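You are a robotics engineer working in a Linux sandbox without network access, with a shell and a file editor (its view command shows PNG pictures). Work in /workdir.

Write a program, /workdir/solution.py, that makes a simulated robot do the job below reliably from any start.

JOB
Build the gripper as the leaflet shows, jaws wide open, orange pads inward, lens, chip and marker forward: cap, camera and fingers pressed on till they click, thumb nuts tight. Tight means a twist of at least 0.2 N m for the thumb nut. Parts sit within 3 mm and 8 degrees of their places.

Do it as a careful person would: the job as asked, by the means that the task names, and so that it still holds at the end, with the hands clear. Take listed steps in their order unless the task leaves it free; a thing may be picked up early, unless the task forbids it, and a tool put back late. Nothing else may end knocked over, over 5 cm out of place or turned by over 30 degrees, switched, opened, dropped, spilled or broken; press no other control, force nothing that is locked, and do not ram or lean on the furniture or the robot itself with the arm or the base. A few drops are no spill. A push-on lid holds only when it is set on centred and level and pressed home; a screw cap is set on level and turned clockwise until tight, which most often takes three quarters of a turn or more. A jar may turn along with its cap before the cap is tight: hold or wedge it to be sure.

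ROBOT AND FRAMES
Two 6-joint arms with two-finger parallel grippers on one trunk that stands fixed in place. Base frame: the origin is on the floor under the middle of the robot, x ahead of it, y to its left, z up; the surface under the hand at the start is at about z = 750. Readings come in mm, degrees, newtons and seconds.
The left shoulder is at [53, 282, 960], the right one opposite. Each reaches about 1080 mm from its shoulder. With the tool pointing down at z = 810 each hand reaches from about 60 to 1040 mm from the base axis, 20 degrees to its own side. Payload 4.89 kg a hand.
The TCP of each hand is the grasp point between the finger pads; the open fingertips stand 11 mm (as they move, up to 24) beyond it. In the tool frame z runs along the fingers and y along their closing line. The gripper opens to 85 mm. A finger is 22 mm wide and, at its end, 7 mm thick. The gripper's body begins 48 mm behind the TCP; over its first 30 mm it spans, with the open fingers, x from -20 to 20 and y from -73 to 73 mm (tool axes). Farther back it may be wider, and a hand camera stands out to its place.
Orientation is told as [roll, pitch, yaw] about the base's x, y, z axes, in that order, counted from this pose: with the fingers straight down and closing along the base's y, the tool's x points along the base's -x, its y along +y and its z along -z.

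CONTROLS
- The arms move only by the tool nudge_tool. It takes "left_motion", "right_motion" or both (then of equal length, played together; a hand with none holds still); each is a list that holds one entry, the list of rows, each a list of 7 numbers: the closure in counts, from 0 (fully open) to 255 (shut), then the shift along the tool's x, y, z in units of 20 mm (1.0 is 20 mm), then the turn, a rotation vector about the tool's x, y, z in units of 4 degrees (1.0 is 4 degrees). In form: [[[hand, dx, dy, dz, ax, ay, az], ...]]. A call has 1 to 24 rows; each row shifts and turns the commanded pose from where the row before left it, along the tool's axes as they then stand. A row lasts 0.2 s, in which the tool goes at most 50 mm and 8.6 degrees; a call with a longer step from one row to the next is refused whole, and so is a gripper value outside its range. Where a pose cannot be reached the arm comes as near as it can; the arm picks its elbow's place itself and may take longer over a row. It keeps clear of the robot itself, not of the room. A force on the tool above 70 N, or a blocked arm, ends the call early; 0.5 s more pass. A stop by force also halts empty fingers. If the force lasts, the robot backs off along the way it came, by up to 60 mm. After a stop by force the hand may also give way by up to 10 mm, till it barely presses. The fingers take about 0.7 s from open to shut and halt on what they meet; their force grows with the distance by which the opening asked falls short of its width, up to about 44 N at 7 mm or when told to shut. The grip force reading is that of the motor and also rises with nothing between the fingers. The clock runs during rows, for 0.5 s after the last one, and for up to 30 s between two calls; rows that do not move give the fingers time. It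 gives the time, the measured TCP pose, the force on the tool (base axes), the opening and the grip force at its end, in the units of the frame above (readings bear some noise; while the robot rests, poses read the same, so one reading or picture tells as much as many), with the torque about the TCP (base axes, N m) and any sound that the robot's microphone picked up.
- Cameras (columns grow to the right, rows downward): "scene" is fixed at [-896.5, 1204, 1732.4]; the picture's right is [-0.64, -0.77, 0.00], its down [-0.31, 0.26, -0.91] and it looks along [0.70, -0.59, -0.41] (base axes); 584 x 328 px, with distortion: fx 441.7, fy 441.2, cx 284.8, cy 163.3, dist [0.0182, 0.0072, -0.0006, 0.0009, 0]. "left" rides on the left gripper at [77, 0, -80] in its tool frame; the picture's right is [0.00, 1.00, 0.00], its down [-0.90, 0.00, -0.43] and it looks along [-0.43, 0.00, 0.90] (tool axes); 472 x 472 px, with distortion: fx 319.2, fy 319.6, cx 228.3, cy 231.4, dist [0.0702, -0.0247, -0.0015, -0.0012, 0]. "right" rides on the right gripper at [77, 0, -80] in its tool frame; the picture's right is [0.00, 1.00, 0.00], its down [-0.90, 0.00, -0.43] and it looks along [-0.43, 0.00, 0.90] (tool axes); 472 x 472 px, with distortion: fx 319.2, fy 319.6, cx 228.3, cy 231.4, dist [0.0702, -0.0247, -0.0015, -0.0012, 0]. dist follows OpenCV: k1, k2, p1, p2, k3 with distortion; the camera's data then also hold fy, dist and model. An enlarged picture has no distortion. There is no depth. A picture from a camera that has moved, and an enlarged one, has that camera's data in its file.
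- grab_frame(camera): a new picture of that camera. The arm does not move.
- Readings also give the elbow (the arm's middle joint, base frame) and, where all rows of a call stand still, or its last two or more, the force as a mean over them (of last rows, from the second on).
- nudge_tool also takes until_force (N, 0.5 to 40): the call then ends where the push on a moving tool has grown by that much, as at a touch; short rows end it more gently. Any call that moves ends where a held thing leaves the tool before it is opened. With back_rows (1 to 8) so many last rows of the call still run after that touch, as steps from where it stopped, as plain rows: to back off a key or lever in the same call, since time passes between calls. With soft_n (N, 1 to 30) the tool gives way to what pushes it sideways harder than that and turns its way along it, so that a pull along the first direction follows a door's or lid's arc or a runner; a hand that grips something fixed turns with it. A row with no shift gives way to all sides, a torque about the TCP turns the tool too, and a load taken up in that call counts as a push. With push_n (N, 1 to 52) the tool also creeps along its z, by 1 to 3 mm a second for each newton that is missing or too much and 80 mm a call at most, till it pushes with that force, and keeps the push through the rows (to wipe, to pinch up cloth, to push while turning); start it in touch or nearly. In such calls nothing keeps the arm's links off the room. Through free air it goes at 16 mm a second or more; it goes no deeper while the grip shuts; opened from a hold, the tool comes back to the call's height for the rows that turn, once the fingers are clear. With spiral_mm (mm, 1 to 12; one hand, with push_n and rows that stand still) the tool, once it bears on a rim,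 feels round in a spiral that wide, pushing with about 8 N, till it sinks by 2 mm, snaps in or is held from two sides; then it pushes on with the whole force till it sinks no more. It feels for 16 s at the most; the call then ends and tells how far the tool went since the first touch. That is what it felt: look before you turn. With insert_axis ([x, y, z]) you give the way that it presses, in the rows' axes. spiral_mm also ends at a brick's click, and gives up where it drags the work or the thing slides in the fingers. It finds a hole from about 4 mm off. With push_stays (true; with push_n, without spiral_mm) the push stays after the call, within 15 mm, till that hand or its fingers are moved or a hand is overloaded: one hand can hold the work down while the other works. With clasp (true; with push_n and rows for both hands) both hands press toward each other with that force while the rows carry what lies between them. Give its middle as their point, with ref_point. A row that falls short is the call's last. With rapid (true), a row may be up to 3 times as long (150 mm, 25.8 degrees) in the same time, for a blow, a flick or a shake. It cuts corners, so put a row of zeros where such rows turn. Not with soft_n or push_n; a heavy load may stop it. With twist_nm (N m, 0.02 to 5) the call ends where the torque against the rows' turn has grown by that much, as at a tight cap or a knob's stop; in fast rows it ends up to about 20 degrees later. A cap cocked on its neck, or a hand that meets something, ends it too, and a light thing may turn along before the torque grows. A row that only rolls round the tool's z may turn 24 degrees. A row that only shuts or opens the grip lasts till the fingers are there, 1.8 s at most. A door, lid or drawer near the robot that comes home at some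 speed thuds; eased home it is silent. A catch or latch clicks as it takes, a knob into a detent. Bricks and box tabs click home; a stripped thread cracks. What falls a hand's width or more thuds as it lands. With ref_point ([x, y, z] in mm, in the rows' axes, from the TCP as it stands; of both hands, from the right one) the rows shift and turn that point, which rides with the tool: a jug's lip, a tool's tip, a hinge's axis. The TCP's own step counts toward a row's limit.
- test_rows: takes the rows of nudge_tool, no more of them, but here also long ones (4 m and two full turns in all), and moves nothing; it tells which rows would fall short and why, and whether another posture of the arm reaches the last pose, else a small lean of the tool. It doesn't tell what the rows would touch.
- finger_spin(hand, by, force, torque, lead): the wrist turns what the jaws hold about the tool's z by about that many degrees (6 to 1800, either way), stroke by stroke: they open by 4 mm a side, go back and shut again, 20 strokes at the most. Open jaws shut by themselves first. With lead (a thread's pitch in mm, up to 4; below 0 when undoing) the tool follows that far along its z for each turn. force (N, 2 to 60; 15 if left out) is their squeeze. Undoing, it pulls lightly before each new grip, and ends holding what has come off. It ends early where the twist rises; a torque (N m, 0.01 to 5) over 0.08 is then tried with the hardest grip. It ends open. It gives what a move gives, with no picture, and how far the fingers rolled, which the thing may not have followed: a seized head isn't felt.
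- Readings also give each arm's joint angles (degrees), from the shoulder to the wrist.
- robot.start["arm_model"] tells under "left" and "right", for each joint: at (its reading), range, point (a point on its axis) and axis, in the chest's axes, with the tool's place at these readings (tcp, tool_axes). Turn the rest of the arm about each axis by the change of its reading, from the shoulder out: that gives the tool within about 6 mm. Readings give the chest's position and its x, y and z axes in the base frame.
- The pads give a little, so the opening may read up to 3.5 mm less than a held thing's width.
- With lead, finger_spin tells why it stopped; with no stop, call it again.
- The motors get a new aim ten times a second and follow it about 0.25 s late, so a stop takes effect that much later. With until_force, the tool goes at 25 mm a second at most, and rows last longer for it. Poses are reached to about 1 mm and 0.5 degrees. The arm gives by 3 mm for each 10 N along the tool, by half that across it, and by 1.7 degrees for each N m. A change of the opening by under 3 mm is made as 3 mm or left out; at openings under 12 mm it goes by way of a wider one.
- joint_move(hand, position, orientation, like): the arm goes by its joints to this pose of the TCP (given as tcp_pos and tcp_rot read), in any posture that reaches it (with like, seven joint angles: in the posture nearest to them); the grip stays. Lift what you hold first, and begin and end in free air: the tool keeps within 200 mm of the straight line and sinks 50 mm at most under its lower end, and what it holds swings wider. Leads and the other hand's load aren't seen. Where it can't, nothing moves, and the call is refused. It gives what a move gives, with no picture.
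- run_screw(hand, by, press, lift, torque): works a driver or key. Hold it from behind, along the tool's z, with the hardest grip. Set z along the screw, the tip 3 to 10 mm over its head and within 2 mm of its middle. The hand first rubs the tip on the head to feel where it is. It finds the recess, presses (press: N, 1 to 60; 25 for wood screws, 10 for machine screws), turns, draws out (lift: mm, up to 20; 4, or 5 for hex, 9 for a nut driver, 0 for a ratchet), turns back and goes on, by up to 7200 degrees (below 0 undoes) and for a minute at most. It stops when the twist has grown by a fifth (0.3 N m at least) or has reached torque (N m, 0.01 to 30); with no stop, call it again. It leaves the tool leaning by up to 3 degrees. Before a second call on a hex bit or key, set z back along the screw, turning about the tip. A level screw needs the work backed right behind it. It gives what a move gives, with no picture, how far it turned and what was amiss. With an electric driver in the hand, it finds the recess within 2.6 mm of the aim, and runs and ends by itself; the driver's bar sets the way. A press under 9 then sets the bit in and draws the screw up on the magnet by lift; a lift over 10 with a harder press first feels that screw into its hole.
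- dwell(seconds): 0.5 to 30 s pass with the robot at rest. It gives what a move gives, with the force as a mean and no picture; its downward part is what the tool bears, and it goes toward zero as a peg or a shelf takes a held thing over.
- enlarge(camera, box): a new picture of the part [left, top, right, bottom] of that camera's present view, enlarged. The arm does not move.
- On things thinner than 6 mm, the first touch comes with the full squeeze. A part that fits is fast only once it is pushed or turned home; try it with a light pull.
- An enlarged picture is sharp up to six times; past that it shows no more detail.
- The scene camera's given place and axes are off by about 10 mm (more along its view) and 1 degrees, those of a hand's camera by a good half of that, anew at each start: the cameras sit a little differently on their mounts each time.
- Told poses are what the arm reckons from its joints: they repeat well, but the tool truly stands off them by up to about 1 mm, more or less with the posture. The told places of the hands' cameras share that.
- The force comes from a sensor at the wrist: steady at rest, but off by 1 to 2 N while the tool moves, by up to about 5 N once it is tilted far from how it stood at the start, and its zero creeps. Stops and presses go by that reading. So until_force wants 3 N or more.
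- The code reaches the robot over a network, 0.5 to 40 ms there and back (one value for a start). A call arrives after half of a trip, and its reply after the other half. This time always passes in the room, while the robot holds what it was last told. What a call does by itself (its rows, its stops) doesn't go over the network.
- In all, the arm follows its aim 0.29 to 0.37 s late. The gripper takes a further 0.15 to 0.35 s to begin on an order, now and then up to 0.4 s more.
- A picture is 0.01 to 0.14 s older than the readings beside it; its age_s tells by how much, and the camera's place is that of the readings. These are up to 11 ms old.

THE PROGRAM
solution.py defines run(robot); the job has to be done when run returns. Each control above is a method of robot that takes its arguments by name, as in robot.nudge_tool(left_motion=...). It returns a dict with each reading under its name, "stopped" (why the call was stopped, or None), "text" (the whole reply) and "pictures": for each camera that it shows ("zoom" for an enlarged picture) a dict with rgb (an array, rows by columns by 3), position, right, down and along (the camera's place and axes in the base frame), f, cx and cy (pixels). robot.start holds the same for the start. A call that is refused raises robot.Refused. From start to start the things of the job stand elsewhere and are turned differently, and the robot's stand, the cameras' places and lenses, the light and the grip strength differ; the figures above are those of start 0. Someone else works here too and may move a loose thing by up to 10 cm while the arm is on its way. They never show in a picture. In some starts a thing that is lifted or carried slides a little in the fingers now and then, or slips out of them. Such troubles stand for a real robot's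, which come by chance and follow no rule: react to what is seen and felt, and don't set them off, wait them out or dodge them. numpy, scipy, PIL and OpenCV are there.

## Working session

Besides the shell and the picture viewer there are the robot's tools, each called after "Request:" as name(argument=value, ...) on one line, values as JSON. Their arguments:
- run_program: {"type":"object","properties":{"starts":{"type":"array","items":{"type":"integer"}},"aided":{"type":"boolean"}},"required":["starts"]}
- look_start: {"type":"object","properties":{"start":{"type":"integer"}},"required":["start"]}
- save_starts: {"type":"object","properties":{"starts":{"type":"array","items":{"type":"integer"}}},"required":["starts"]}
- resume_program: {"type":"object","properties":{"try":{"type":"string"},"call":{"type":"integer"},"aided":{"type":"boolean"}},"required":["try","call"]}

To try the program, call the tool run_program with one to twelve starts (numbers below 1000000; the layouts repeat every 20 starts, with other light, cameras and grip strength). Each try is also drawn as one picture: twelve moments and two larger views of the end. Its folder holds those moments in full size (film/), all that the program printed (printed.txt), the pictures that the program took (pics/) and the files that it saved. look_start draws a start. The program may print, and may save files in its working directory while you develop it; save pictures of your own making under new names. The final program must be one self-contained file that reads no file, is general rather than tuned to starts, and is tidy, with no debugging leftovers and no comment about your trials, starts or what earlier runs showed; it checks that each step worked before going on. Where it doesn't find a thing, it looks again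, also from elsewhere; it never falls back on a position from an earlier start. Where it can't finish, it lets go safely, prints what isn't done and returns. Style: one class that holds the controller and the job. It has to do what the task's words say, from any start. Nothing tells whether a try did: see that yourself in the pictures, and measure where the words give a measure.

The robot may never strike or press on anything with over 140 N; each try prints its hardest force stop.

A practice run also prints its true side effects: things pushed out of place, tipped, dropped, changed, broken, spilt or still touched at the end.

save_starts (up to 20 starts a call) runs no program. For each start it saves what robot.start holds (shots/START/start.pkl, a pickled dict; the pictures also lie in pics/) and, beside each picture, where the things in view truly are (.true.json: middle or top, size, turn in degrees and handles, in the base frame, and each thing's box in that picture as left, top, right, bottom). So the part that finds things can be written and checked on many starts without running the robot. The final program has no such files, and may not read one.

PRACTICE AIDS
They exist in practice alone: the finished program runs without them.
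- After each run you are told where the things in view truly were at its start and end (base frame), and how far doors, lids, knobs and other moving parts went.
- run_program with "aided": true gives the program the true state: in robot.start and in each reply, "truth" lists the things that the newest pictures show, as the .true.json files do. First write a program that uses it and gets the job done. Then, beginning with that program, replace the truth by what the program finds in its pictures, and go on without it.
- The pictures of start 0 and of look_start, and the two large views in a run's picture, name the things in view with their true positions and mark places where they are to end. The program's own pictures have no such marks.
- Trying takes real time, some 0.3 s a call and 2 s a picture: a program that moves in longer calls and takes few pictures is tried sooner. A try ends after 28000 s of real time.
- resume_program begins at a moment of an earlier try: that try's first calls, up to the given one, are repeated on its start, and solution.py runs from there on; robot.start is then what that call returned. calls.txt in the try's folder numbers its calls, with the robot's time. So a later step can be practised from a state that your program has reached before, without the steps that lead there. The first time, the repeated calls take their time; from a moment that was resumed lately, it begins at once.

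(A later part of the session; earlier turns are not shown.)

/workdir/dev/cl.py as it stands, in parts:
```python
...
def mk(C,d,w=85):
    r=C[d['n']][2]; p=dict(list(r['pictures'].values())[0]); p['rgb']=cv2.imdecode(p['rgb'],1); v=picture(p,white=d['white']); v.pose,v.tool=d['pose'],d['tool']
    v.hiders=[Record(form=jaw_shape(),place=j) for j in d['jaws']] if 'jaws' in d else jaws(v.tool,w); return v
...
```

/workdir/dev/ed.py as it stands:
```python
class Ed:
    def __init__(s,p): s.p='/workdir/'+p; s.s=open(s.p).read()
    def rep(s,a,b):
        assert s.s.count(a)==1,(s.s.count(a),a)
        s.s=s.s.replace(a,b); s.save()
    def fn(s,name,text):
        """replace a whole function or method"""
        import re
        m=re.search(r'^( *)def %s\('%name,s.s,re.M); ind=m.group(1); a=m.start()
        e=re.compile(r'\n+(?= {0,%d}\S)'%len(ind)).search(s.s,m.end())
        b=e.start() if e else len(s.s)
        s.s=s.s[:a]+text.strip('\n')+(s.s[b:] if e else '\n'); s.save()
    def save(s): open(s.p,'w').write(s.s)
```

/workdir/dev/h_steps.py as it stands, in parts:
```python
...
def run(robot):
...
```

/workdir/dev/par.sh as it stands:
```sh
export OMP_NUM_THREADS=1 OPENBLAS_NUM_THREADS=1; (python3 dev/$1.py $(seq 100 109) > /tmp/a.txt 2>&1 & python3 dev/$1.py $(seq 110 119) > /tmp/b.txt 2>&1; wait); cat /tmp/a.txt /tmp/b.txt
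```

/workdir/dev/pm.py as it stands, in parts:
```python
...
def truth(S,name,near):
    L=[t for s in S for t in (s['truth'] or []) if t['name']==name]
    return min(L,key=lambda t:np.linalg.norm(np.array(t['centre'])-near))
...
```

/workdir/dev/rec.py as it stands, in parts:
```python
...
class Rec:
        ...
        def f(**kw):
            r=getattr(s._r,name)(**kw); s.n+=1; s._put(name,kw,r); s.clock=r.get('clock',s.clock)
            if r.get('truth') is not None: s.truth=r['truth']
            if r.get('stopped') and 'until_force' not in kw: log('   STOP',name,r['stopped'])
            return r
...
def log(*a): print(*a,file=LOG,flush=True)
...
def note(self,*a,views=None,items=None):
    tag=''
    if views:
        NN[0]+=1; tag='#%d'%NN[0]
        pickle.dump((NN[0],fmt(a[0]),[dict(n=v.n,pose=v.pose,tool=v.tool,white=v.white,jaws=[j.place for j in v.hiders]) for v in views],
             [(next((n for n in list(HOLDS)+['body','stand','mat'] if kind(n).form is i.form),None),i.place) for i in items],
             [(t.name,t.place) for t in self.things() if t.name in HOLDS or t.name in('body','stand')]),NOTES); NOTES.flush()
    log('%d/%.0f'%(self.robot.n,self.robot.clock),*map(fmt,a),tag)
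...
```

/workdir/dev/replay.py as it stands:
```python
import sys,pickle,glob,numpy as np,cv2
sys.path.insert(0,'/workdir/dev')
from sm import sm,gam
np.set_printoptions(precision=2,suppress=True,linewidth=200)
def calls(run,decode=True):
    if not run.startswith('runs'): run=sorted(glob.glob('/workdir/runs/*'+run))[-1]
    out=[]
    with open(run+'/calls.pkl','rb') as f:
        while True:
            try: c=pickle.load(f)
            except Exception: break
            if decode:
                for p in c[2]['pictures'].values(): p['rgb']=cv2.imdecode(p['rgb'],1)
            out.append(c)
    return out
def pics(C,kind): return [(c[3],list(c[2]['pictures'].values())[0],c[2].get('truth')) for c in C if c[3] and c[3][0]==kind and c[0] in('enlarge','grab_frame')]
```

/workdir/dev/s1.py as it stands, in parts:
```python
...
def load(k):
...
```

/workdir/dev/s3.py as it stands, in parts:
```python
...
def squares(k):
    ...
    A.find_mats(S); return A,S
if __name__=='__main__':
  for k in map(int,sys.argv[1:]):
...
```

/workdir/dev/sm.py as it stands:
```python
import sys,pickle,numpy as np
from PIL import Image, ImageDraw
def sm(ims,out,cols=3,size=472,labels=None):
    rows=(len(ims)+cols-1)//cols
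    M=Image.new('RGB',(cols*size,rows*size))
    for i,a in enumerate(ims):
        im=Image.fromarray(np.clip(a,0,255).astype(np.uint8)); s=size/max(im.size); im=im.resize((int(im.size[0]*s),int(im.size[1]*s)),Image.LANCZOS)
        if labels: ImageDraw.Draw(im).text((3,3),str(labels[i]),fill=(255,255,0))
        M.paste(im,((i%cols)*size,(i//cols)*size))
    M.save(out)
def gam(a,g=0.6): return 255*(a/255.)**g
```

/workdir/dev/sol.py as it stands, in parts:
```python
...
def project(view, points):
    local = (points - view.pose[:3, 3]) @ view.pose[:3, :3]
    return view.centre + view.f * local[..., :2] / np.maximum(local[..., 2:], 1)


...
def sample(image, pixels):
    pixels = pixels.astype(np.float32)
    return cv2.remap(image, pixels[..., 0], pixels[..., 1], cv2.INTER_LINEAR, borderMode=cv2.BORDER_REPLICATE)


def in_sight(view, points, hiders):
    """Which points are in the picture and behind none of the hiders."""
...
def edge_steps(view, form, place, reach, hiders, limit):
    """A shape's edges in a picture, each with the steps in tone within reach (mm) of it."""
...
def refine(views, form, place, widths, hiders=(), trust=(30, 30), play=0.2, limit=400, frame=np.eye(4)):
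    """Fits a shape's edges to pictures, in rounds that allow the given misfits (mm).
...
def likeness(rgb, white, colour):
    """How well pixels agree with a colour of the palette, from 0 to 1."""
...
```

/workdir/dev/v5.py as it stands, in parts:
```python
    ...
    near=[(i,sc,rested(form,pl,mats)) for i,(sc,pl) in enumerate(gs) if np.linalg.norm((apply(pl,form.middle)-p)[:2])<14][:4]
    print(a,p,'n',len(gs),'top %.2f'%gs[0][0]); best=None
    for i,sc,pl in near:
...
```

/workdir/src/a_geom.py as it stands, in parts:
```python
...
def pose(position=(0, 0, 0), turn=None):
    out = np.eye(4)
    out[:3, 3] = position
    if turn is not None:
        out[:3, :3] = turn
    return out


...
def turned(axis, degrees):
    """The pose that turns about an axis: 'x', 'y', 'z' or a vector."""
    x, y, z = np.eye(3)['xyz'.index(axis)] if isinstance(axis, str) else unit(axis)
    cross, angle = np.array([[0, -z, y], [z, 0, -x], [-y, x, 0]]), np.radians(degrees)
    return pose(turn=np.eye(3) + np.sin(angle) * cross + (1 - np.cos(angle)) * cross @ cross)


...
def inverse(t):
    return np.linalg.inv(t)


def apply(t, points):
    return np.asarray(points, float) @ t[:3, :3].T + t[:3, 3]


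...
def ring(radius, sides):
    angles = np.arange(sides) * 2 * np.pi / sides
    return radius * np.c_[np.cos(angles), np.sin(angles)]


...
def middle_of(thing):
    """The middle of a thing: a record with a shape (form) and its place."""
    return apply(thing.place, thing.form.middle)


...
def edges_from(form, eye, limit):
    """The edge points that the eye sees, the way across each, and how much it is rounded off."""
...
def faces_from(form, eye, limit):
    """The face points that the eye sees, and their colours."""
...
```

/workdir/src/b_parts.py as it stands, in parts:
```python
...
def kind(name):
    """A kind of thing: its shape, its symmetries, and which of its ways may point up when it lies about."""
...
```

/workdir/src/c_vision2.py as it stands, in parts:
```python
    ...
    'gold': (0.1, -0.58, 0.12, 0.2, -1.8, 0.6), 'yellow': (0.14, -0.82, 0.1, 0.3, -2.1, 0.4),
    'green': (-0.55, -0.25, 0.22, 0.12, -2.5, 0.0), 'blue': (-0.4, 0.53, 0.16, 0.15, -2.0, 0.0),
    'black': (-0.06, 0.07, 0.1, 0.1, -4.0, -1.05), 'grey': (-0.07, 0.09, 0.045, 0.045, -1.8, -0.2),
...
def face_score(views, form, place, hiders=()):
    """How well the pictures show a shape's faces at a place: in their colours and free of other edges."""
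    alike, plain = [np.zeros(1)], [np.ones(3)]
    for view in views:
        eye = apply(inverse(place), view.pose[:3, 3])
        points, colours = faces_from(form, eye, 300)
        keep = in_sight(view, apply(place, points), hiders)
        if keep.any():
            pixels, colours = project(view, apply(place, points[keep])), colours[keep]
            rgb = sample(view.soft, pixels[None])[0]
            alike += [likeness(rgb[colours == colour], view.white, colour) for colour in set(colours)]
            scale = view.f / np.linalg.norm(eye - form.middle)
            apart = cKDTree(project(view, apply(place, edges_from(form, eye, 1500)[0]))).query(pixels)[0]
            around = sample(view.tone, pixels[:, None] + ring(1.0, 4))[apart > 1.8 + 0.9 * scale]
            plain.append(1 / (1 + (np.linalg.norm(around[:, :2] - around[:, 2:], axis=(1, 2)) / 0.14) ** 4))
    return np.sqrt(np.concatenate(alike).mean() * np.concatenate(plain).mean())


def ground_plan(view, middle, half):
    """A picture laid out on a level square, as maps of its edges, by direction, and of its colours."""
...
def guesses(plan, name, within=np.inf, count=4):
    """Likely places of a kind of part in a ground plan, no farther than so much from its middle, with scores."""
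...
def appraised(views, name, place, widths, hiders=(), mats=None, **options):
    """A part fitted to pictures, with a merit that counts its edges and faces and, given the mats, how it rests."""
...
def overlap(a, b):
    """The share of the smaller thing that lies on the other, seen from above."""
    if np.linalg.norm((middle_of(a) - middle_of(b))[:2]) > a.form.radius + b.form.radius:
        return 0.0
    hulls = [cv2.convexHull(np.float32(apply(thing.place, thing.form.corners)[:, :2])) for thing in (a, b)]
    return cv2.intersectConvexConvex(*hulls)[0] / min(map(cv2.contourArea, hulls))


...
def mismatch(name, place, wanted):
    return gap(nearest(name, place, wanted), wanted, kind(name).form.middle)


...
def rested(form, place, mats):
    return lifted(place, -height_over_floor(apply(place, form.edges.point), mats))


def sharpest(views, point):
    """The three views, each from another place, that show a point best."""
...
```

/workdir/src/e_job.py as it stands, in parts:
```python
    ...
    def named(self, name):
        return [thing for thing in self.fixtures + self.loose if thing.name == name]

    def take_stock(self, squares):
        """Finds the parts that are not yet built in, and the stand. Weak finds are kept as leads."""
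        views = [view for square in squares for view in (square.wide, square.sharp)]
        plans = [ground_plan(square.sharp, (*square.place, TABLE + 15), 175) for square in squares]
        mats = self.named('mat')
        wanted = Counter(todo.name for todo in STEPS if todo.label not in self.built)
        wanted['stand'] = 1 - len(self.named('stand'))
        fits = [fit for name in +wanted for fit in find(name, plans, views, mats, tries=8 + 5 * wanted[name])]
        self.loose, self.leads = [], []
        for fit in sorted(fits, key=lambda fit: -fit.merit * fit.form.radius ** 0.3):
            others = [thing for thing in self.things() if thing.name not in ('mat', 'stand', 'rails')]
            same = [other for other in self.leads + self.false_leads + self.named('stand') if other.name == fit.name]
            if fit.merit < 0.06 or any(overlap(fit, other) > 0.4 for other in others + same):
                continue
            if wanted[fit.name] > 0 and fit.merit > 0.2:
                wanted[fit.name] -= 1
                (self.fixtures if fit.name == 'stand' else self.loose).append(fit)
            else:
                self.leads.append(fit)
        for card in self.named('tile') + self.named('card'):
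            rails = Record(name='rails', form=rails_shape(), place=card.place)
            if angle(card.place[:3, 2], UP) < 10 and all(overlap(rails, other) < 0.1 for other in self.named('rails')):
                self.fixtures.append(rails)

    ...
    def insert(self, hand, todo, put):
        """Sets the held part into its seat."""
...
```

View /workdir/pics/a.png

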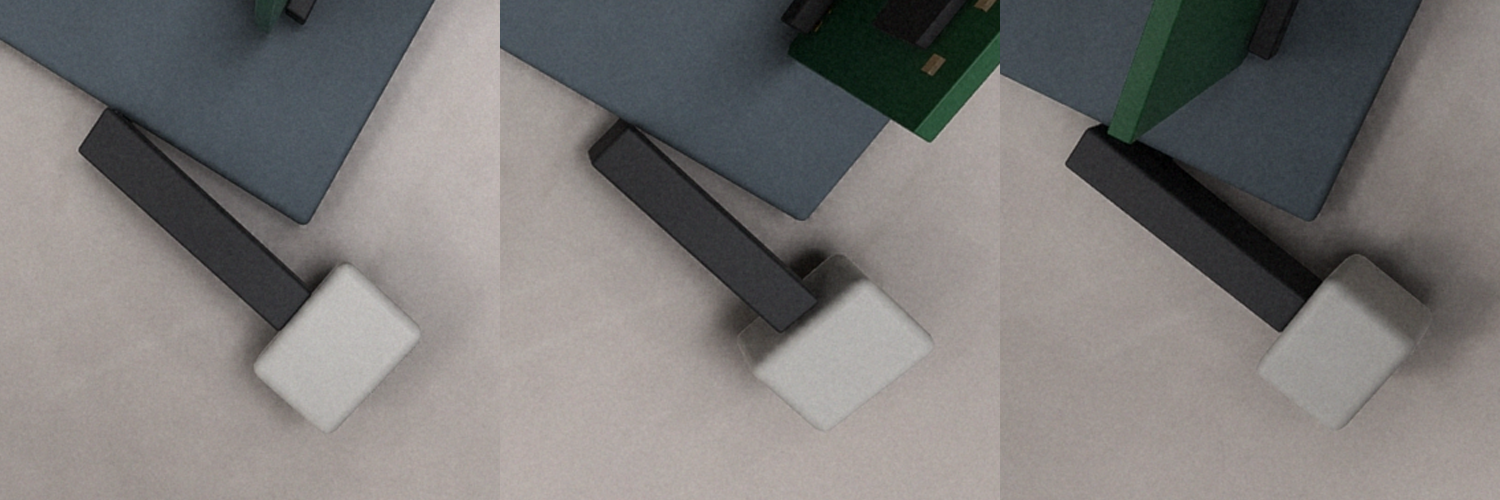

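```bash
cd /workdir && sed -i "s/'top %.2f'%gs\[0\]\[0\]/'top %.2f'%(gs[0][0] if gs else 0)/" dev/v5.py && python3 dev/v5.py 100:card 102:card 100:tile 109:tile 109:nut:782:214 113:nut:739:195 100:nut:523:75 119:rack
```

```text
100:card [ 738. -460.  785.] n 0 top 0.00
102:card [ 738. -410.  785.] n 0 top 0.00
100:tile [ 680. -460.  785.] n 52 top 0.91
  #0 0.91 [-0.  0.  1.] edge 0.48 face 0.16 [ 0.01 -0.03  1.  ] [ 682.7  -459.32  786.16] floor 0.9
  #1 0.90 [-0.  0.  1.] edge 0.49 face 0.33 [-0.04  0.06  1.  ] [ 682.98 -459.03  783.42] floor -2.2
  #2 0.74 [-0.  0.  1.] edge 0.43 face 0.22 [0.01 0.   1.  ] [ 682.19 -463.62  785.78] floor 0.7
  #3 0.72 [-0.  0.  1.] edge 0.42 face 0.30 [ 0.04 -0.09  0.99] [ 681.84 -451.52  785.63] floor -0.1
109:tile [ 730. -391.  785.] n 56 top 0.89
  #0 0.89 [-0.  0.  1.] edge 0.79 face 0.25 [ 0.   -0.01  1.  ] [ 729.77 -390.1   785.78] floor 0.8
  #1 0.89 [-0.  0.  1.] edge 0.87 face 0.17 [-0.    0.01  1.  ] [ 729.98 -390.09  785.71] floor 0.7
  #2 0.79 [-0.  0.  1.] edge 0.64 face 0.24 [ 0.04 -0.01  1.  ] [ 729.67 -394.89  786.14] floor 0.4
  #3 0.79 [-0.  0.  1.] edge 0.65 face 0.21 [-0.04  0.01  1.  ] [ 729.92 -398.58  786.24] floor 0.5
109:nut:782:214 [782. 214. 765.] n 95 top 0.88
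  #31 0.55 [-0.  0.  1.] edge 0.81 face 0.80 [ 0.04 -0.01  1.  ] [783.83 214.96 766.11] floor 0.3
113:nut:739:195 [739. 195. 765.] n 141 top 0.92
  #32 0.56 [1. 0. 0.] edge 0.68 face 0.47 [ 1.   -0.05  0.04] [739.9  195.52 762.91] floor -0.4
  #52 0.41 [1. 0. 0.] edge 0.54 face 0.35 [ 1.  -0.1  0. ] [739.44 199.44 755.99] floor -7.3
  #56 0.40 [1. 0. 0.] edge 0.35 face 0.39 [0.99 0.11 0.02] [741.66 195.19 763.79] floor 0.5
  #57 0.39 [-0.  0. -1.] edge 0.30 face 0.43 [-0.12 -0.21 -0.97] [740.69 196.4  763.72] floor 3.2
100:nut:523:75 [523.  75. 765.] n 114 top 0.90
  #14 0.73 [-0.  0.  1.] edge 0.56 face 0.62 [-0.    0.16  0.99] [523.04  75.44 757.24] floor -7.2
  #35 0.60 [-0.  0. -1.] edge 0.38 face 0.72 [-0.08 -0.11 -0.99] [523.15  74.17 766.29] floor -0.9
  #74 0.38 [-0.  0.  1.] edge 0.22 face 0.44 [0.02 0.03 1.  ] [519.06  76.36 764.12] floor -1.2
119:rack [588. 332. 774.] n 132 top 0.87
  #1 0.82 [-0.  0.  1.] edge 0.41 face 0.89 [ 0.09 -0.09  0.99] [589.03 333.2  771.33] floor -8.0
  #3 0.74 [0. 1. 0.] edge 0.28 face 0.79 [-0.05  1.    0.04] [583.49 330.36 774.17] floor -4.5
  #4 0.72 [-0.  0.  1.] edge 0.35 face 0.85 [ 0.03 -0.06  1.  ] [589.07 330.25 770.64] floor -5.8
  #9 0.66 [-0.  0.  1.] edge 0.42 face 0.91 [ 0.01 -0.08  1.  ] [588.66 331.99 774.93] floor -0.9
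```

View /workdir/pics/a.png

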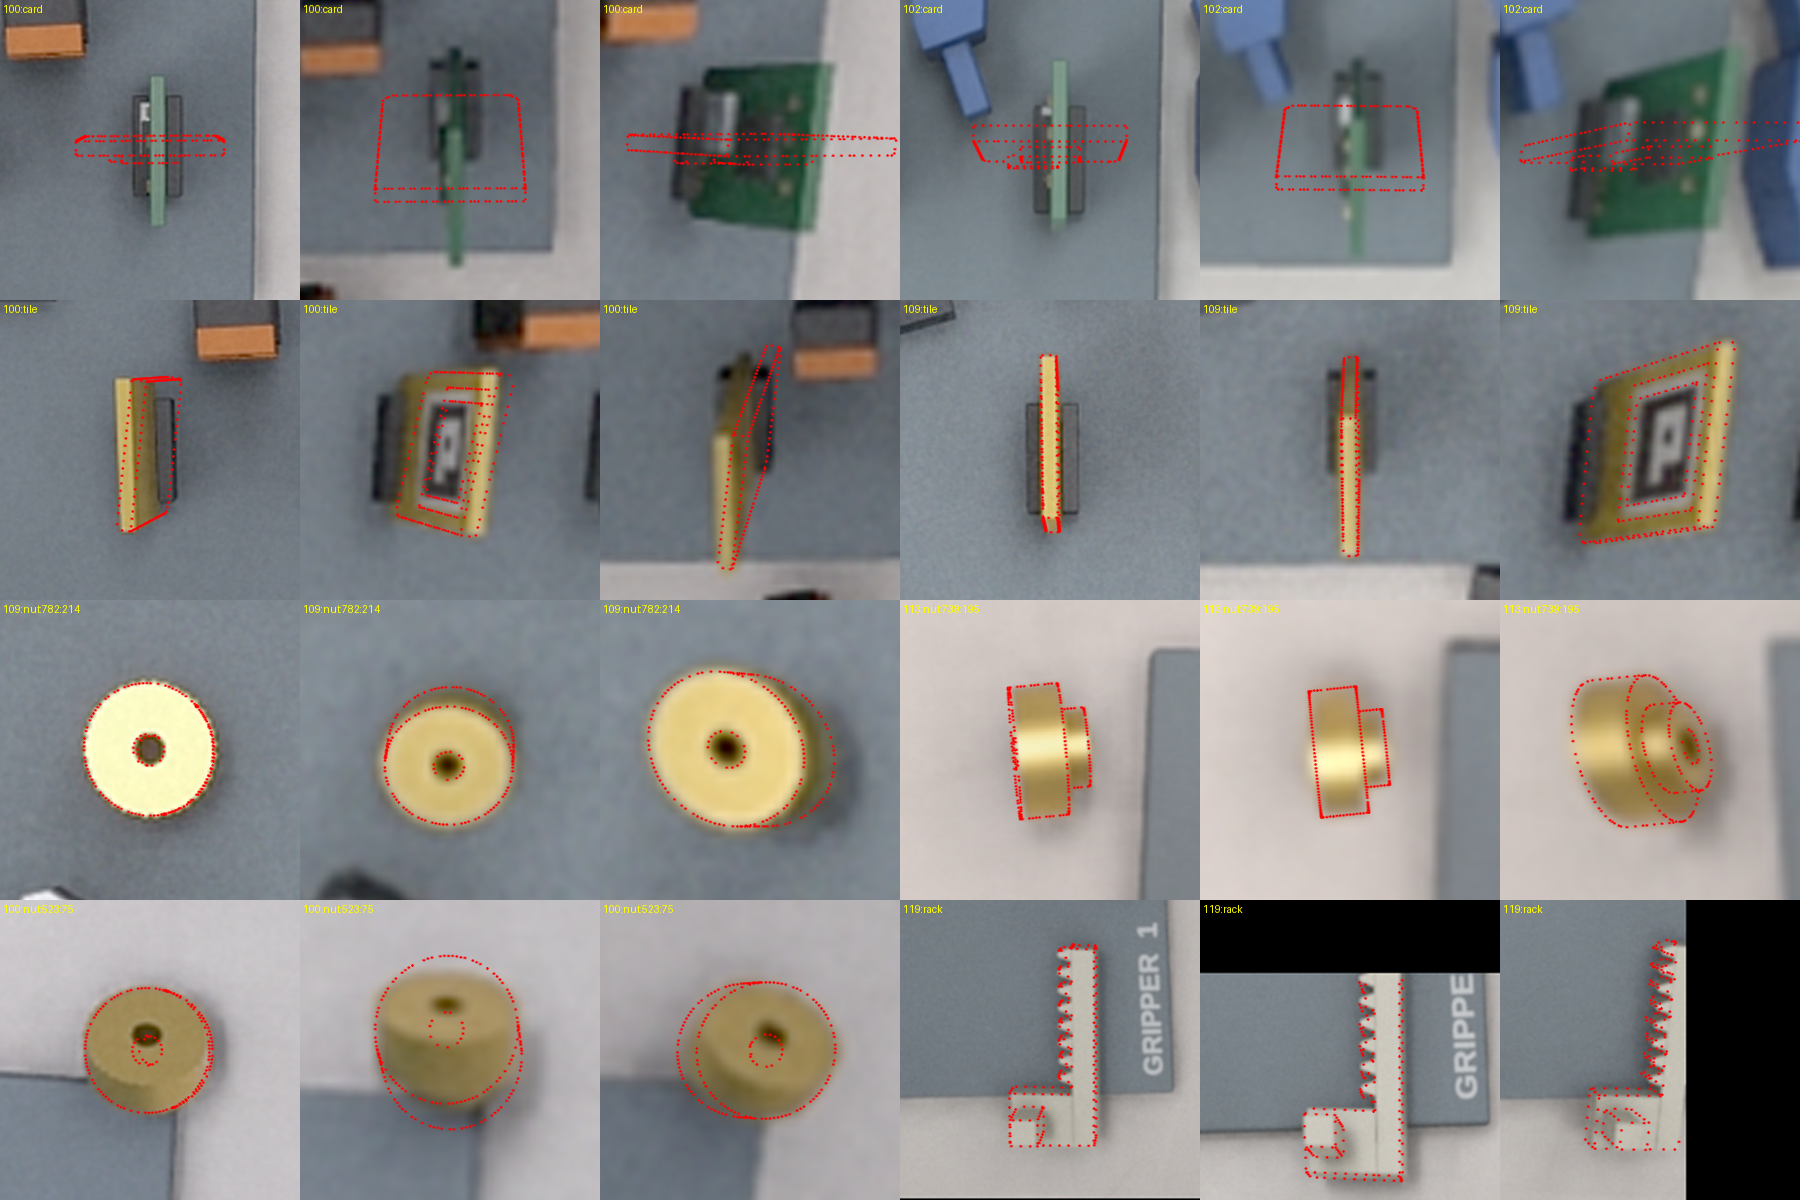

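```bash
cd /workdir && python3 - <<'EOF'
import sys; sys.path.insert(0,'dev')
from ed import Ed
V=Ed('src/c_vision2.py')
V.rep("'green': (-0.55, -0.25, 0.22, 0.12, -2.5, 0.0)","'green': (-0.48, -0.22, 0.25, 0.13, -2.5, 0.1)")
V.rep("[apart > 1.8 + 0.9 * scale]","[(apart > 1.8 + 0.9 * scale) & (colours != 'print')]")
V.fn('find','''
def find(name, plans, views, mats=(), within=np.inf, tries=6, hiders=(), taken=None):
    """The best fits of a kind of part to the views, from guesses in the ground plans.

    With taken, a list of things, no guess is tried that lies on one of these or on a good fit.
    """
    form, fits, tried = kind(name).form, [], []
    trust = (10, 10, 0.5, 0.1, 0.1, 10) if kind(name).fixed else (6, 15)
    for _, place in sorted((guess for plan in plans for guess in guesses(plan, name, within)), key=lambda guess: -guess[0]):
        guess = Record(form=form, place=rested(form, place, mats))
        if len(tried) >= tries or any(np.all(np.less(mismatch(name, guess.place, other), (5, 20))) for other in tried):
            continue
        if taken is None or all(overlap(guess, other) < 0.6 for other in taken + [fit for fit in fits if fit.merit > 0.55]):
            tried.append(guess.place)
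            near = sharpest(views, middle_of(guess))
            fits.append(appraised(near, name, guess.place, (2.5, 1.5, 1, 0.6, 0.4), hiders, mats, trust=trust, play=0.4, limit=250))
    return sorted(fits, key=lambda fit: -fit.merit)
''')
E=Ed('src/e_job.py')
E.rep("""        fits = [fit for name in +wanted for fit in find(name, plans, views, mats, tries=8 + 5 * wanted[name])]
""","""        fits = []
        for name in sorted(+wanted, key=lambda name: -kind(name).form.radius):
            taken = [fit for fit in fits if fit.merit > 0.4] + [thing for thing in self.things() if thing.name in ('body', 'leaflet')]
            fits += find(name, plans, views, mats, tries=10 + 6 * wanted[name], taken=taken)
""")
EOF
python3 dev/build.py rec h_steps; cat > dev/nt.py <<'EOF'
from tools import *
from cl import mk
def notes(run):
    if not run.startswith('runs'): run=sorted(glob.glob('/workdir/runs/*'+run))[-1]
    C=calls(run,False); out={}
    with open(run+'/notes.pkl','rb') as f:
        while True:
            try: n,what,V,items,things=pickle.load(f)
            except Exception: break
            out[n]=(what,V,items,things)
    def get(n):
        what,V,items,things=out[n]; R=lambda L:[Record(name=a,form=kind(a).form,place=p) for a,p in L]
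        return Record(what=what,views=[mk(C,d) for d in V],items=R(items),things=R([t for t in things if t[0]!='mat']),mats=R([t for t in things if t[0]=='mat']))
    return get
def crop(v,form,place,size=300,pad=1.3,g=.6,hiders=()):
    c=project(v,apply(place,form.middle)); s=v.f/np.linalg.norm(v.pose[:3,3]-apply(place,form.middle)); r=min(max(form.radius,25)*s*pad,250); k=size/(2*r)
    A=np.array([[k,0,size/2-k*c[0]],[0,k,size/2-k*c[1]]]); im=cv2.warpAffine(gam(v.rgb,g).astype(np.uint8),A,(size,size),flags=cv2.INTER_CUBIC)
    e=edge_steps(v,form,place,1,hiders,700)
    if e:
        for u,w in e.pixels@A[:,:2].T+A[:,2]: cv2.circle(im,(int(u*16),int(w*16)),11,(255,0,0),-1,cv2.LINE_AA,4)
    return im
if __name__=='__main__':
    ims=[];L=[]; cache={}
    for a in sys.argv[1:]:
        run,*ns=a.split(':'); run=run.replace('_','_start') if '_' in run else 'start'+run; g=cache.get(run) or cache.setdefault(run,notes(run))
        for n in ns:
            N=g(int(n)); it=N.items[0]
            for v in N.views: ims.append(crop(v,it.form,it.place,330,hiders=[t for t in N.things if np.abs(t.place-it.place).max()>3 or t.name!=it.name])); L.append('%s #%s %s'%(run[-3:],n,N.what))
    sm(ims,'pics/a.png',min(6,len(ims)),330,L)
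EOF
sed -i "s/if t.name in HOLDS or t.name in('body','stand')/if t.name in HOLDS or t.name in('body','stand','mat')/" dev/rec.py
cat > dev/v6.py <<'EOF'
from nt import *
from s3 import squares
N=notes('015_start109')(89); A,S=squares(109); mats=A.named('mat'); it=N.items[0]; print(middle_of(it))
p=np.array([811,-453,760.]); plan=ground_plan(N.views[0],p,95)
for sc,pl in guesses(plan,'camera',25)[:8]:
    pl=rested(it.form,pl,mats); f=appraised(N.views,'camera',pl,(2.5,1.5,1,.6,.4),(),mats,trust=(6,15),play=.4,limit=250); g=appraised(N.views,'camera',f.place,(1.2,.8,.4,.25,.2),(),mats,trust=(4,10))
    print('%.2f'%sc,pl[2,:3],apply(pl,it.form.middle),'->%.2f %.2f'%(f.merit,g.merit),g.place[2,:3],middle_of(g))
EOF
python3 dev/v6.py; python3 dev/nt.py 015_109:89:91:102:107; bash dev/par.sh s3 | grep -E "MISS|\[d" | cut -c1-260
```

```text
102 19s  moto 51 roll 72 20[d290 t43/0] pini 60 rack 60 54 cove 74 64 cap 77 nut 72 58 tile 31 card 28 came 64 fing 63 63 tip 61 40 stan 63
104 16s  moto 48 roll 73 72 pini 52 rack 62 59 cove 73 65 cap 86 nut 73 59 tile 22 card 29 came 48 fing 61 54 tip 48[d563 t77/0] 45 stan 53
108 17s  moto 47 roll 52 27[d328 t14/0] pini 50 rack 59 53 cove 58 58 cap 69 nut 67 49 tile 47 card 32 came 52 fing 65 56 tip 44 31 stan 57
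110 16s  moto 49 roll 70 53 pini 58 rack 60 47 cove 55 49 cap 86 nut 57 57 tile MISS[(19, 728, -259), (9, 672, 262), (7, 880, 48)] card 31 came 49 fing 60 56 tip 51 48 stan 45
112 19s  moto 45 roll 71 70 pini 46 rack 60 50 cove 53 51 cap 68 nut 68 62 tile MISS[(17, 728, -260), (8, 620, 439), (7, 590, 431)] card 24 came 49 fing 55 53 tip 53 33 stan 37
116 17s  moto 50 roll 65 28[d378 t87/0] pini 39 rack 53 47 cove 72 57 cap 38 nut 49 MISS[] tile 43 card 39 came 55 fing 57 52 tip 60 34 stan 60
118 16s  moto 43 roll 63 33[d144 t77/0] pini 39 rack 54 46 cove 73 70 cap 65 nut 55 51 tile 39 card 50 came 75 fing 66 54 tip 57 54 stan 67
119 19s  moto 38 roll 61 49 pini 43 rack 50 MISS[(19, 564, 325), (18, 589, 333)] cove 79 75 cap 40 nut 57 56 tile 27 card 29 came 56 fing 58 51 tip 67 48 stan 66Traceback (most recent call last):
  File "/workdir/dev/v6.py", line 3, in <module>
    N=notes('015_start109')(89); A,S=squares(109); mats=A.named('mat'); it=N.items[0]; print(middle_of(it))
      ~~~~~^^^^^^^^^^^^^^^^
  File "/workdir/dev/nt.py", line 5, in notes
    C=calls(run,False); out={}
  File "/workdir/dev/replay.py", line 6, in calls
    if not run.startswith('runs'): run=sorted(glob.glob('/workdir/runs/*'+run))[-1]
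                                       ~~~~~~~~~~~~~~~~~~~~~~~~~~~~~~~~~~~~~~~~^^^^
IndexError: list index out of range
Traceback (most recent call last):
  File "/workdir/dev/nt.py", line 25, in <module>
    run,*ns=a.split(':'); run=run.replace('_','_start') if '_' in run else 'start'+run; g=cache.get(run) or cache.setdefault(run,notes(run))
                                                                                                                                 ~~~~~^^^^^
  File "/workdir/dev/nt.py", line 5, in notes
    C=calls(run,False); out={}
  File "/workdir/dev/replay.py", line 6, in calls
    if not run.startswith('runs'): run=sorted(glob.glob('/workdir/runs/*'+run))[-1]
                                       ~~~~~~~~~~~~~~~~~~~~~~~~~~~~~~~~~~~~~~~~^^^^
IndexError: list index out of range
```

View /workdir/pics/a.png

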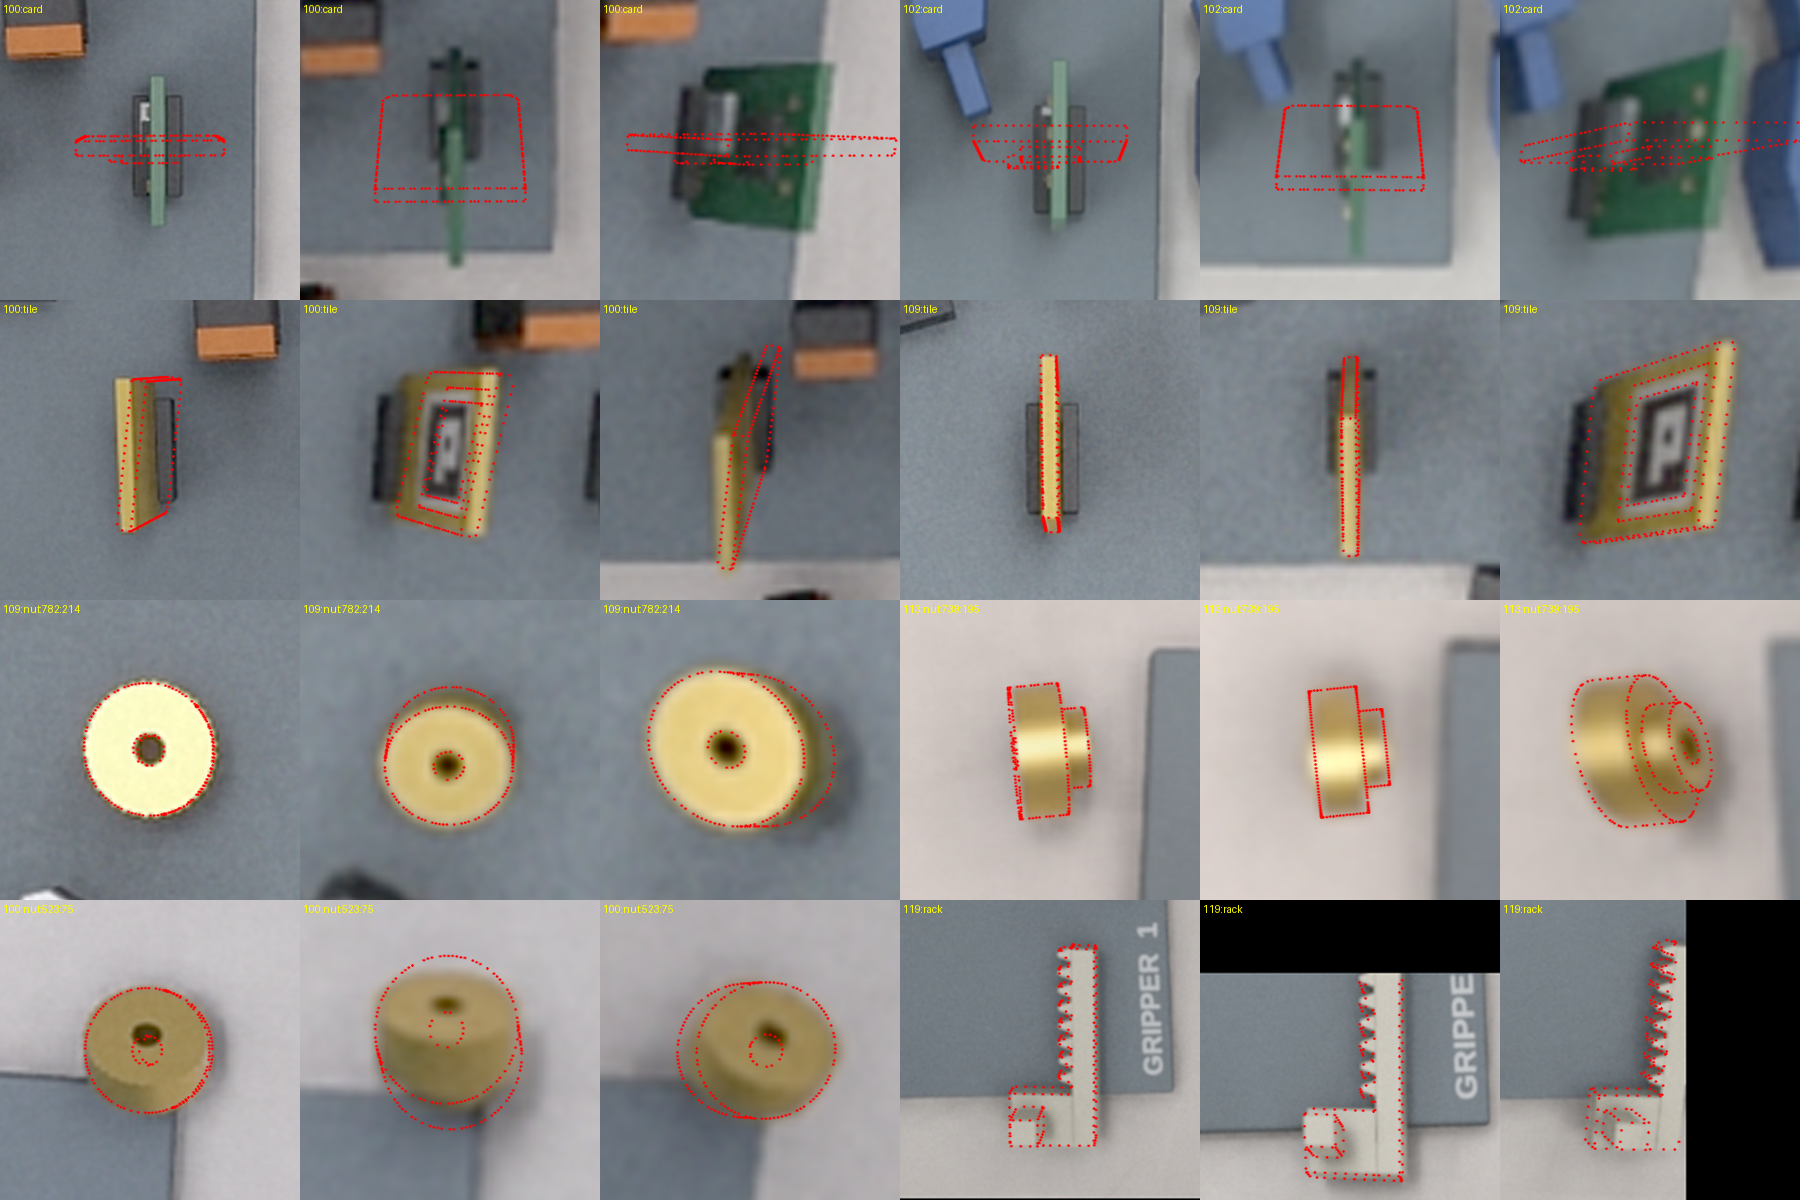

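```bash
cd /workdir && sed -i "s#if not run.startswith('runs'): run#if 'runs/' not in run: run#" dev/replay.py dev/nt.py && python3 dev/v6.py; python3 - <<'EOF'
import pickle,sys; sys.path.insert(0,'dev')
from tools import *
TR=pickle.load(open('dev/truth.pkl','rb'))
for k in 104,102,108,116,118:
    for n,p,m in pickle.load(open(f'/tmp/got{k}.pkl','rb')):
        if n==('tip' if k==104 else 'roller'): print(k,n,p[:3,3],round(m,2))
    print('   truth',[(o['centre'],o['tilt']) for o in TR[k] if o['kind']==('tip' if k==104 else 'roller')])
EOF
python3 dev/v5.py 116:nut:680:-366 110:tile 112:tile >/tmp/o.txt; cat /tmp/o.txt; python3 dev/nt.py 015_109:89:91:102:107
```

```text
[ 811.13 -449.33  762.78]
0.79 [0.   0.99 0.15] [ 811.56 -453.11  759.19] ->0.32 0.33 [0.01 0.99 0.14] [ 811.27 -452.75  758.78]
0.70 [ 0.   -1.    0.06] [ 810.81 -452.86  762.02] ->0.27 0.28 [-0.01 -0.99  0.14] [ 810.32 -452.67  765.59]
0.65 [1. 0. 0.] [ 803.17 -447.83  767.  ] ->0.25 0.22 [ 1.   -0.01  0.07] [ 807.95 -448.13  761.31]
0.64 [-1.  0.  0.] [ 806.63 -455.86  767.  ] ->0.20 0.20 [-0.99  0.02  0.15] [ 807.26 -455.49  762.58]
0.56 [1. 0. 0.] [ 810.94 -447.24  767.  ] ->0.22 0.22 [ 0.99 -0.01  0.16] [ 811.11 -449.3   763.04]
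0.55 [-1.  0.  0.] [ 799.13 -452.11  767.  ] ->0.20 0.19 [-1.   -0.02  0.05] [ 802.82 -453.63  762.36]
0.53 [ 0.   -1.    0.06] [ 806.98 -447.23  762.02] ->0.19 0.19 [-0.02 -1.   -0.  ] [ 809.82 -446.84  760.32]
0.52 [0.   0.99 0.15] [ 811.92 -458.92  759.19] ->0.15 0.17 [-0.09  0.99  0.14] [ 810.95 -455.06  758.27]
104 tip [396.09  11.9  762.67] 0.48
104 tip [ 691.69 -458.27  758.77] 0.45
   truth [([728.0, -526.0, 766.0], 0), ([692.0, -457.0, 774.0], 0)]
102 roller [640.58 270.94 757.99] 0.72
102 roller [846.63  61.24 759.13] 0.2
   truth [([514.0, 289.0, 758.0], 90), ([640.0, 271.0, 764.0], 0)]
108 roller [648.62 249.09 758.62] 0.52
108 roller [692.61 573.64 754.81] 0.27
   truth [([651.0, 247.0, 764.0], 0), ([469.0, 286.0, 758.0], 90)]
116 roller [627.3  354.49 758.04] 0.65
116 roller [823.89  37.28 760.05] 0.28
   truth [([620.0, 413.0, 760.0], 38), ([626.0, 354.0, 764.0], 0)]
118 roller [521.14 203.14 757.94] 0.63
118 roller [395.12 261.87 764.93] 0.33
   truth [([521.0, 203.0, 764.0], 0), ([549.0, 321.0, 758.0], 90)]
116:nut:680:-366 [ 680. -366.  765.] n 92 top 0.82
  #10 0.61 [1. 0. 0.] edge 0.55 face 0.42 [0.99 0.05 0.12] [ 680.16 -366.69  769.83] floor -1.6
  #12 0.57 [1. 0. 0.] edge 0.57 face 0.41 [0.99 0.11 0.11] [ 680.16 -360.33  769.14] floor -2.3
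  #14 0.57 [1. 0. 0.] edge 0.33 face 0.36 [1.   0.06 0.04] [ 678.6  -360.8   769.18] floor -2.2
  #16 0.56 [1. 0. 0.] edge 0.46 face 0.42 [ 0.98 -0.17  0.03] [ 680.58 -357.27  771.04] floor -0.3
110:tile [ 730. -260.  785.] n 57 top 0.89
  #0 0.89 [-0.  0.  1.] edge 0.78 face 0.17 [0.02 0.01 1.  ] [ 728.94 -259.5   785.5 ] floor 0.1
  #1 0.85 [-0.  0.  1.] edge 0.69 face 0.28 [-0.02 -0.01  1.  ] [ 728.81 -259.75  785.4 ] floor 0.1
  #2 0.74 [-0.  0.  1.] edge 0.53 face 0.17 [0.02 0.02 1.  ] [ 728.5  -251.04  785.99] floor 0.7
  #3 0.73 [-0.  0.  1.] edge 0.67 face 0.16 [-0.    0.02  1.  ] [ 728.77 -264.35  785.71] floor 0.6
112:tile [ 730. -260.  785.] n 66 top 0.90
  #0 0.90 [-0.  0.  1.] edge 0.70 face 0.19 [-0.02  0.03  1.  ] [ 728.49 -260.53  785.96] floor 0.6
  #1 0.90 [-0.  0.  1.] edge 0.65 face 0.27 [ 0.01 -0.03  1.  ] [ 728.19 -260.55  786.33] floor 1.0
  #2 0.76 [-0.  0.  1.] edge 0.45 face 0.24 [-0.03 -0.02  1.  ] [ 728.23 -255.57  786.11] floor 0.6
  #3 0.74 [-0.  0.  1.] edge 0.51 face 0.20 [0.17 0.03 0.99] [ 728.6  -255.89  786.13] floor -1.4Traceback (most recent call last):
  File "/workdir/dev/nt.py", line 27, in <module>
    N=g(int(n)); it=N.items[0]
  File "/workdir/dev/nt.py", line 13, in get
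    return Record(what=what,views=[mk(C,d) for d in V],items=R(items),things=R([t for t in things if t[0]!='mat']),mats=R([t for t in things if t[0]=='mat']))
                                   ~~^^^^^
  File "/workdir/dev/cl.py", line 5, in mk
    r=C[d['n']][2]; p=dict(list(r['pictures'].values())[0]); p['rgb']=cv2.imdecode(p['rgb'],1); v=picture(p,white=d['white']); v.pose,v.tool=d['pose'],d['tool']
                                                                                                  ^^^^^^^
NameError: name 'picture' is not defined
```

```bash
cd /workdir && mv dev/nt.py dev/vn.py && sed -i 's/from nt import/from vn import/' dev/v6.py && rm -rf dev/__pycache__; cat > dev/v7.py <<'EOF'
from vn import *
from s3 import squares
def parts(views,form,place):
    for view in views:
        eye=apply(inverse(place),view.pose[:3,3]); points,colours=faces_from(form,eye,300); keep=in_sight(view,apply(place,points),())
        if not keep.any(): continue
        px,colours=project(view,apply(place,points[keep])),colours[keep]; rgb=sample(view.soft,px[None])[0]; scale=view.f/np.linalg.norm(eye-form.middle)
        apart=cKDTree(project(view,apply(place,edges_from(form,eye,1500)[0]))).query(px)[0]; m=(apart>1.8+.9*scale)&(colours!='print')
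        ar=sample(view.tone,px[:,None]+ring(1.,4))[m]; pl=1/(1+(np.linalg.norm(ar[:,:2]-ar[:,2:],axis=(1,2))/.14)**4)
        print('  ',{str(c):(int((colours==c).sum()),round(float(likeness(rgb[colours==c],view.white,c).mean()),2),np.median(np.log(rgb[colours==c]+8.)-view.white,axis=0).round(2).tolist()) for c in set(colours)},'plain',len(pl),'%.2f'%pl.mean() if len(pl) else '')
A,S=squares(110); views=[v for s in S for v in(s.wide,s.sharp)]; form=kind('tile').form
for yaw in 90,-90:
    V=sharpest(views,np.array([729,-260,785.])); f=refine(V,form,pose((729,-260,758))@turned('z',yaw),(2.5,1.5,1,.6,.4),trust=(6,15),play=.4,limit=250); print(yaw,f.score); parts(V,form,f.place)
N=notes('015_start109')(89); form=N.items[0].form
p=np.array([811,-453,760.]); pl=rested(form,guesses(ground_plan(N.views[0],p,95),'camera',25)[0][1],[]); f=refine(N.views,form,pl,(2.5,1.5,1,.6,.4,.25,.2)); print(f.score); parts(N.views,form,f.place)
ims=[crop(v,form,f.place,330) for v in N.views]
A,S=squares(104); views=[v for s in S for v in(s.wide,s.sharp)]
for n,p,m in pickle.load(open('/tmp/got104.pkl','rb')):
    if n=='tip' and p[0,3]<450: ims+=[crop(v,kind(n).form,p,330,3) for v in sharpest(views,p[:3,3])]
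ims+=[crop(v,kind('tip').form,pose((728,-526,750)),330,2) for v in sharpest(views,np.array([728,-526,766.]))]
N=notes('015_start109')(107); ims+=[crop(v,form,N.items[0].place,330) for v in N.views]
sm(ims,'pics/a.png',6,330)
EOF
python3 dev/v7.py
```

```text
90 0.7778654977853967
   {'white': (1, 0.0, [-0.44, -0.59, -1.33]), 'print': (1, 0.0, [-0.59, -0.73, -1.48]), 'yellow': (40, 0.96, [-0.06, -0.19, -0.97])} plain 0 
   {'yellow': (299, 0.35, [-0.81, -0.88, -1.13])} plain 181 0.05
-90 0.6937240574173777
   {'white': (1, 0.0, [-0.34, -0.48, -1.17]), 'yellow': (40, 0.94, [-0.05, -0.18, -0.97])} plain 0 
   {'white': (53, 0.07, [-0.58, -0.62, -0.86]), 'print': (81, 0.7, [-0.9, -0.92, -1.01]), 'yellow': (166, 0.55, [-0.83, -0.97, -1.53])} plain 25 0.04
0.6767201959711915
   {'black': (137, 0.91, [-1.32, -1.28, -1.22]), 'white': (163, 0.97, [-0.34, -0.31, -0.31])} plain 229 0.98
   {'black': (134, 0.8, [-1.25, -1.24, -1.26]), 'white': (153, 0.89, [-0.2, -0.2, -0.2])} plain 164 0.97
   {'black': (102, 0.9, [-1.36, -1.31, -1.26]), 'white': (175, 0.9, [-0.12, -0.1, -0.1])} plain 174 0.97
```

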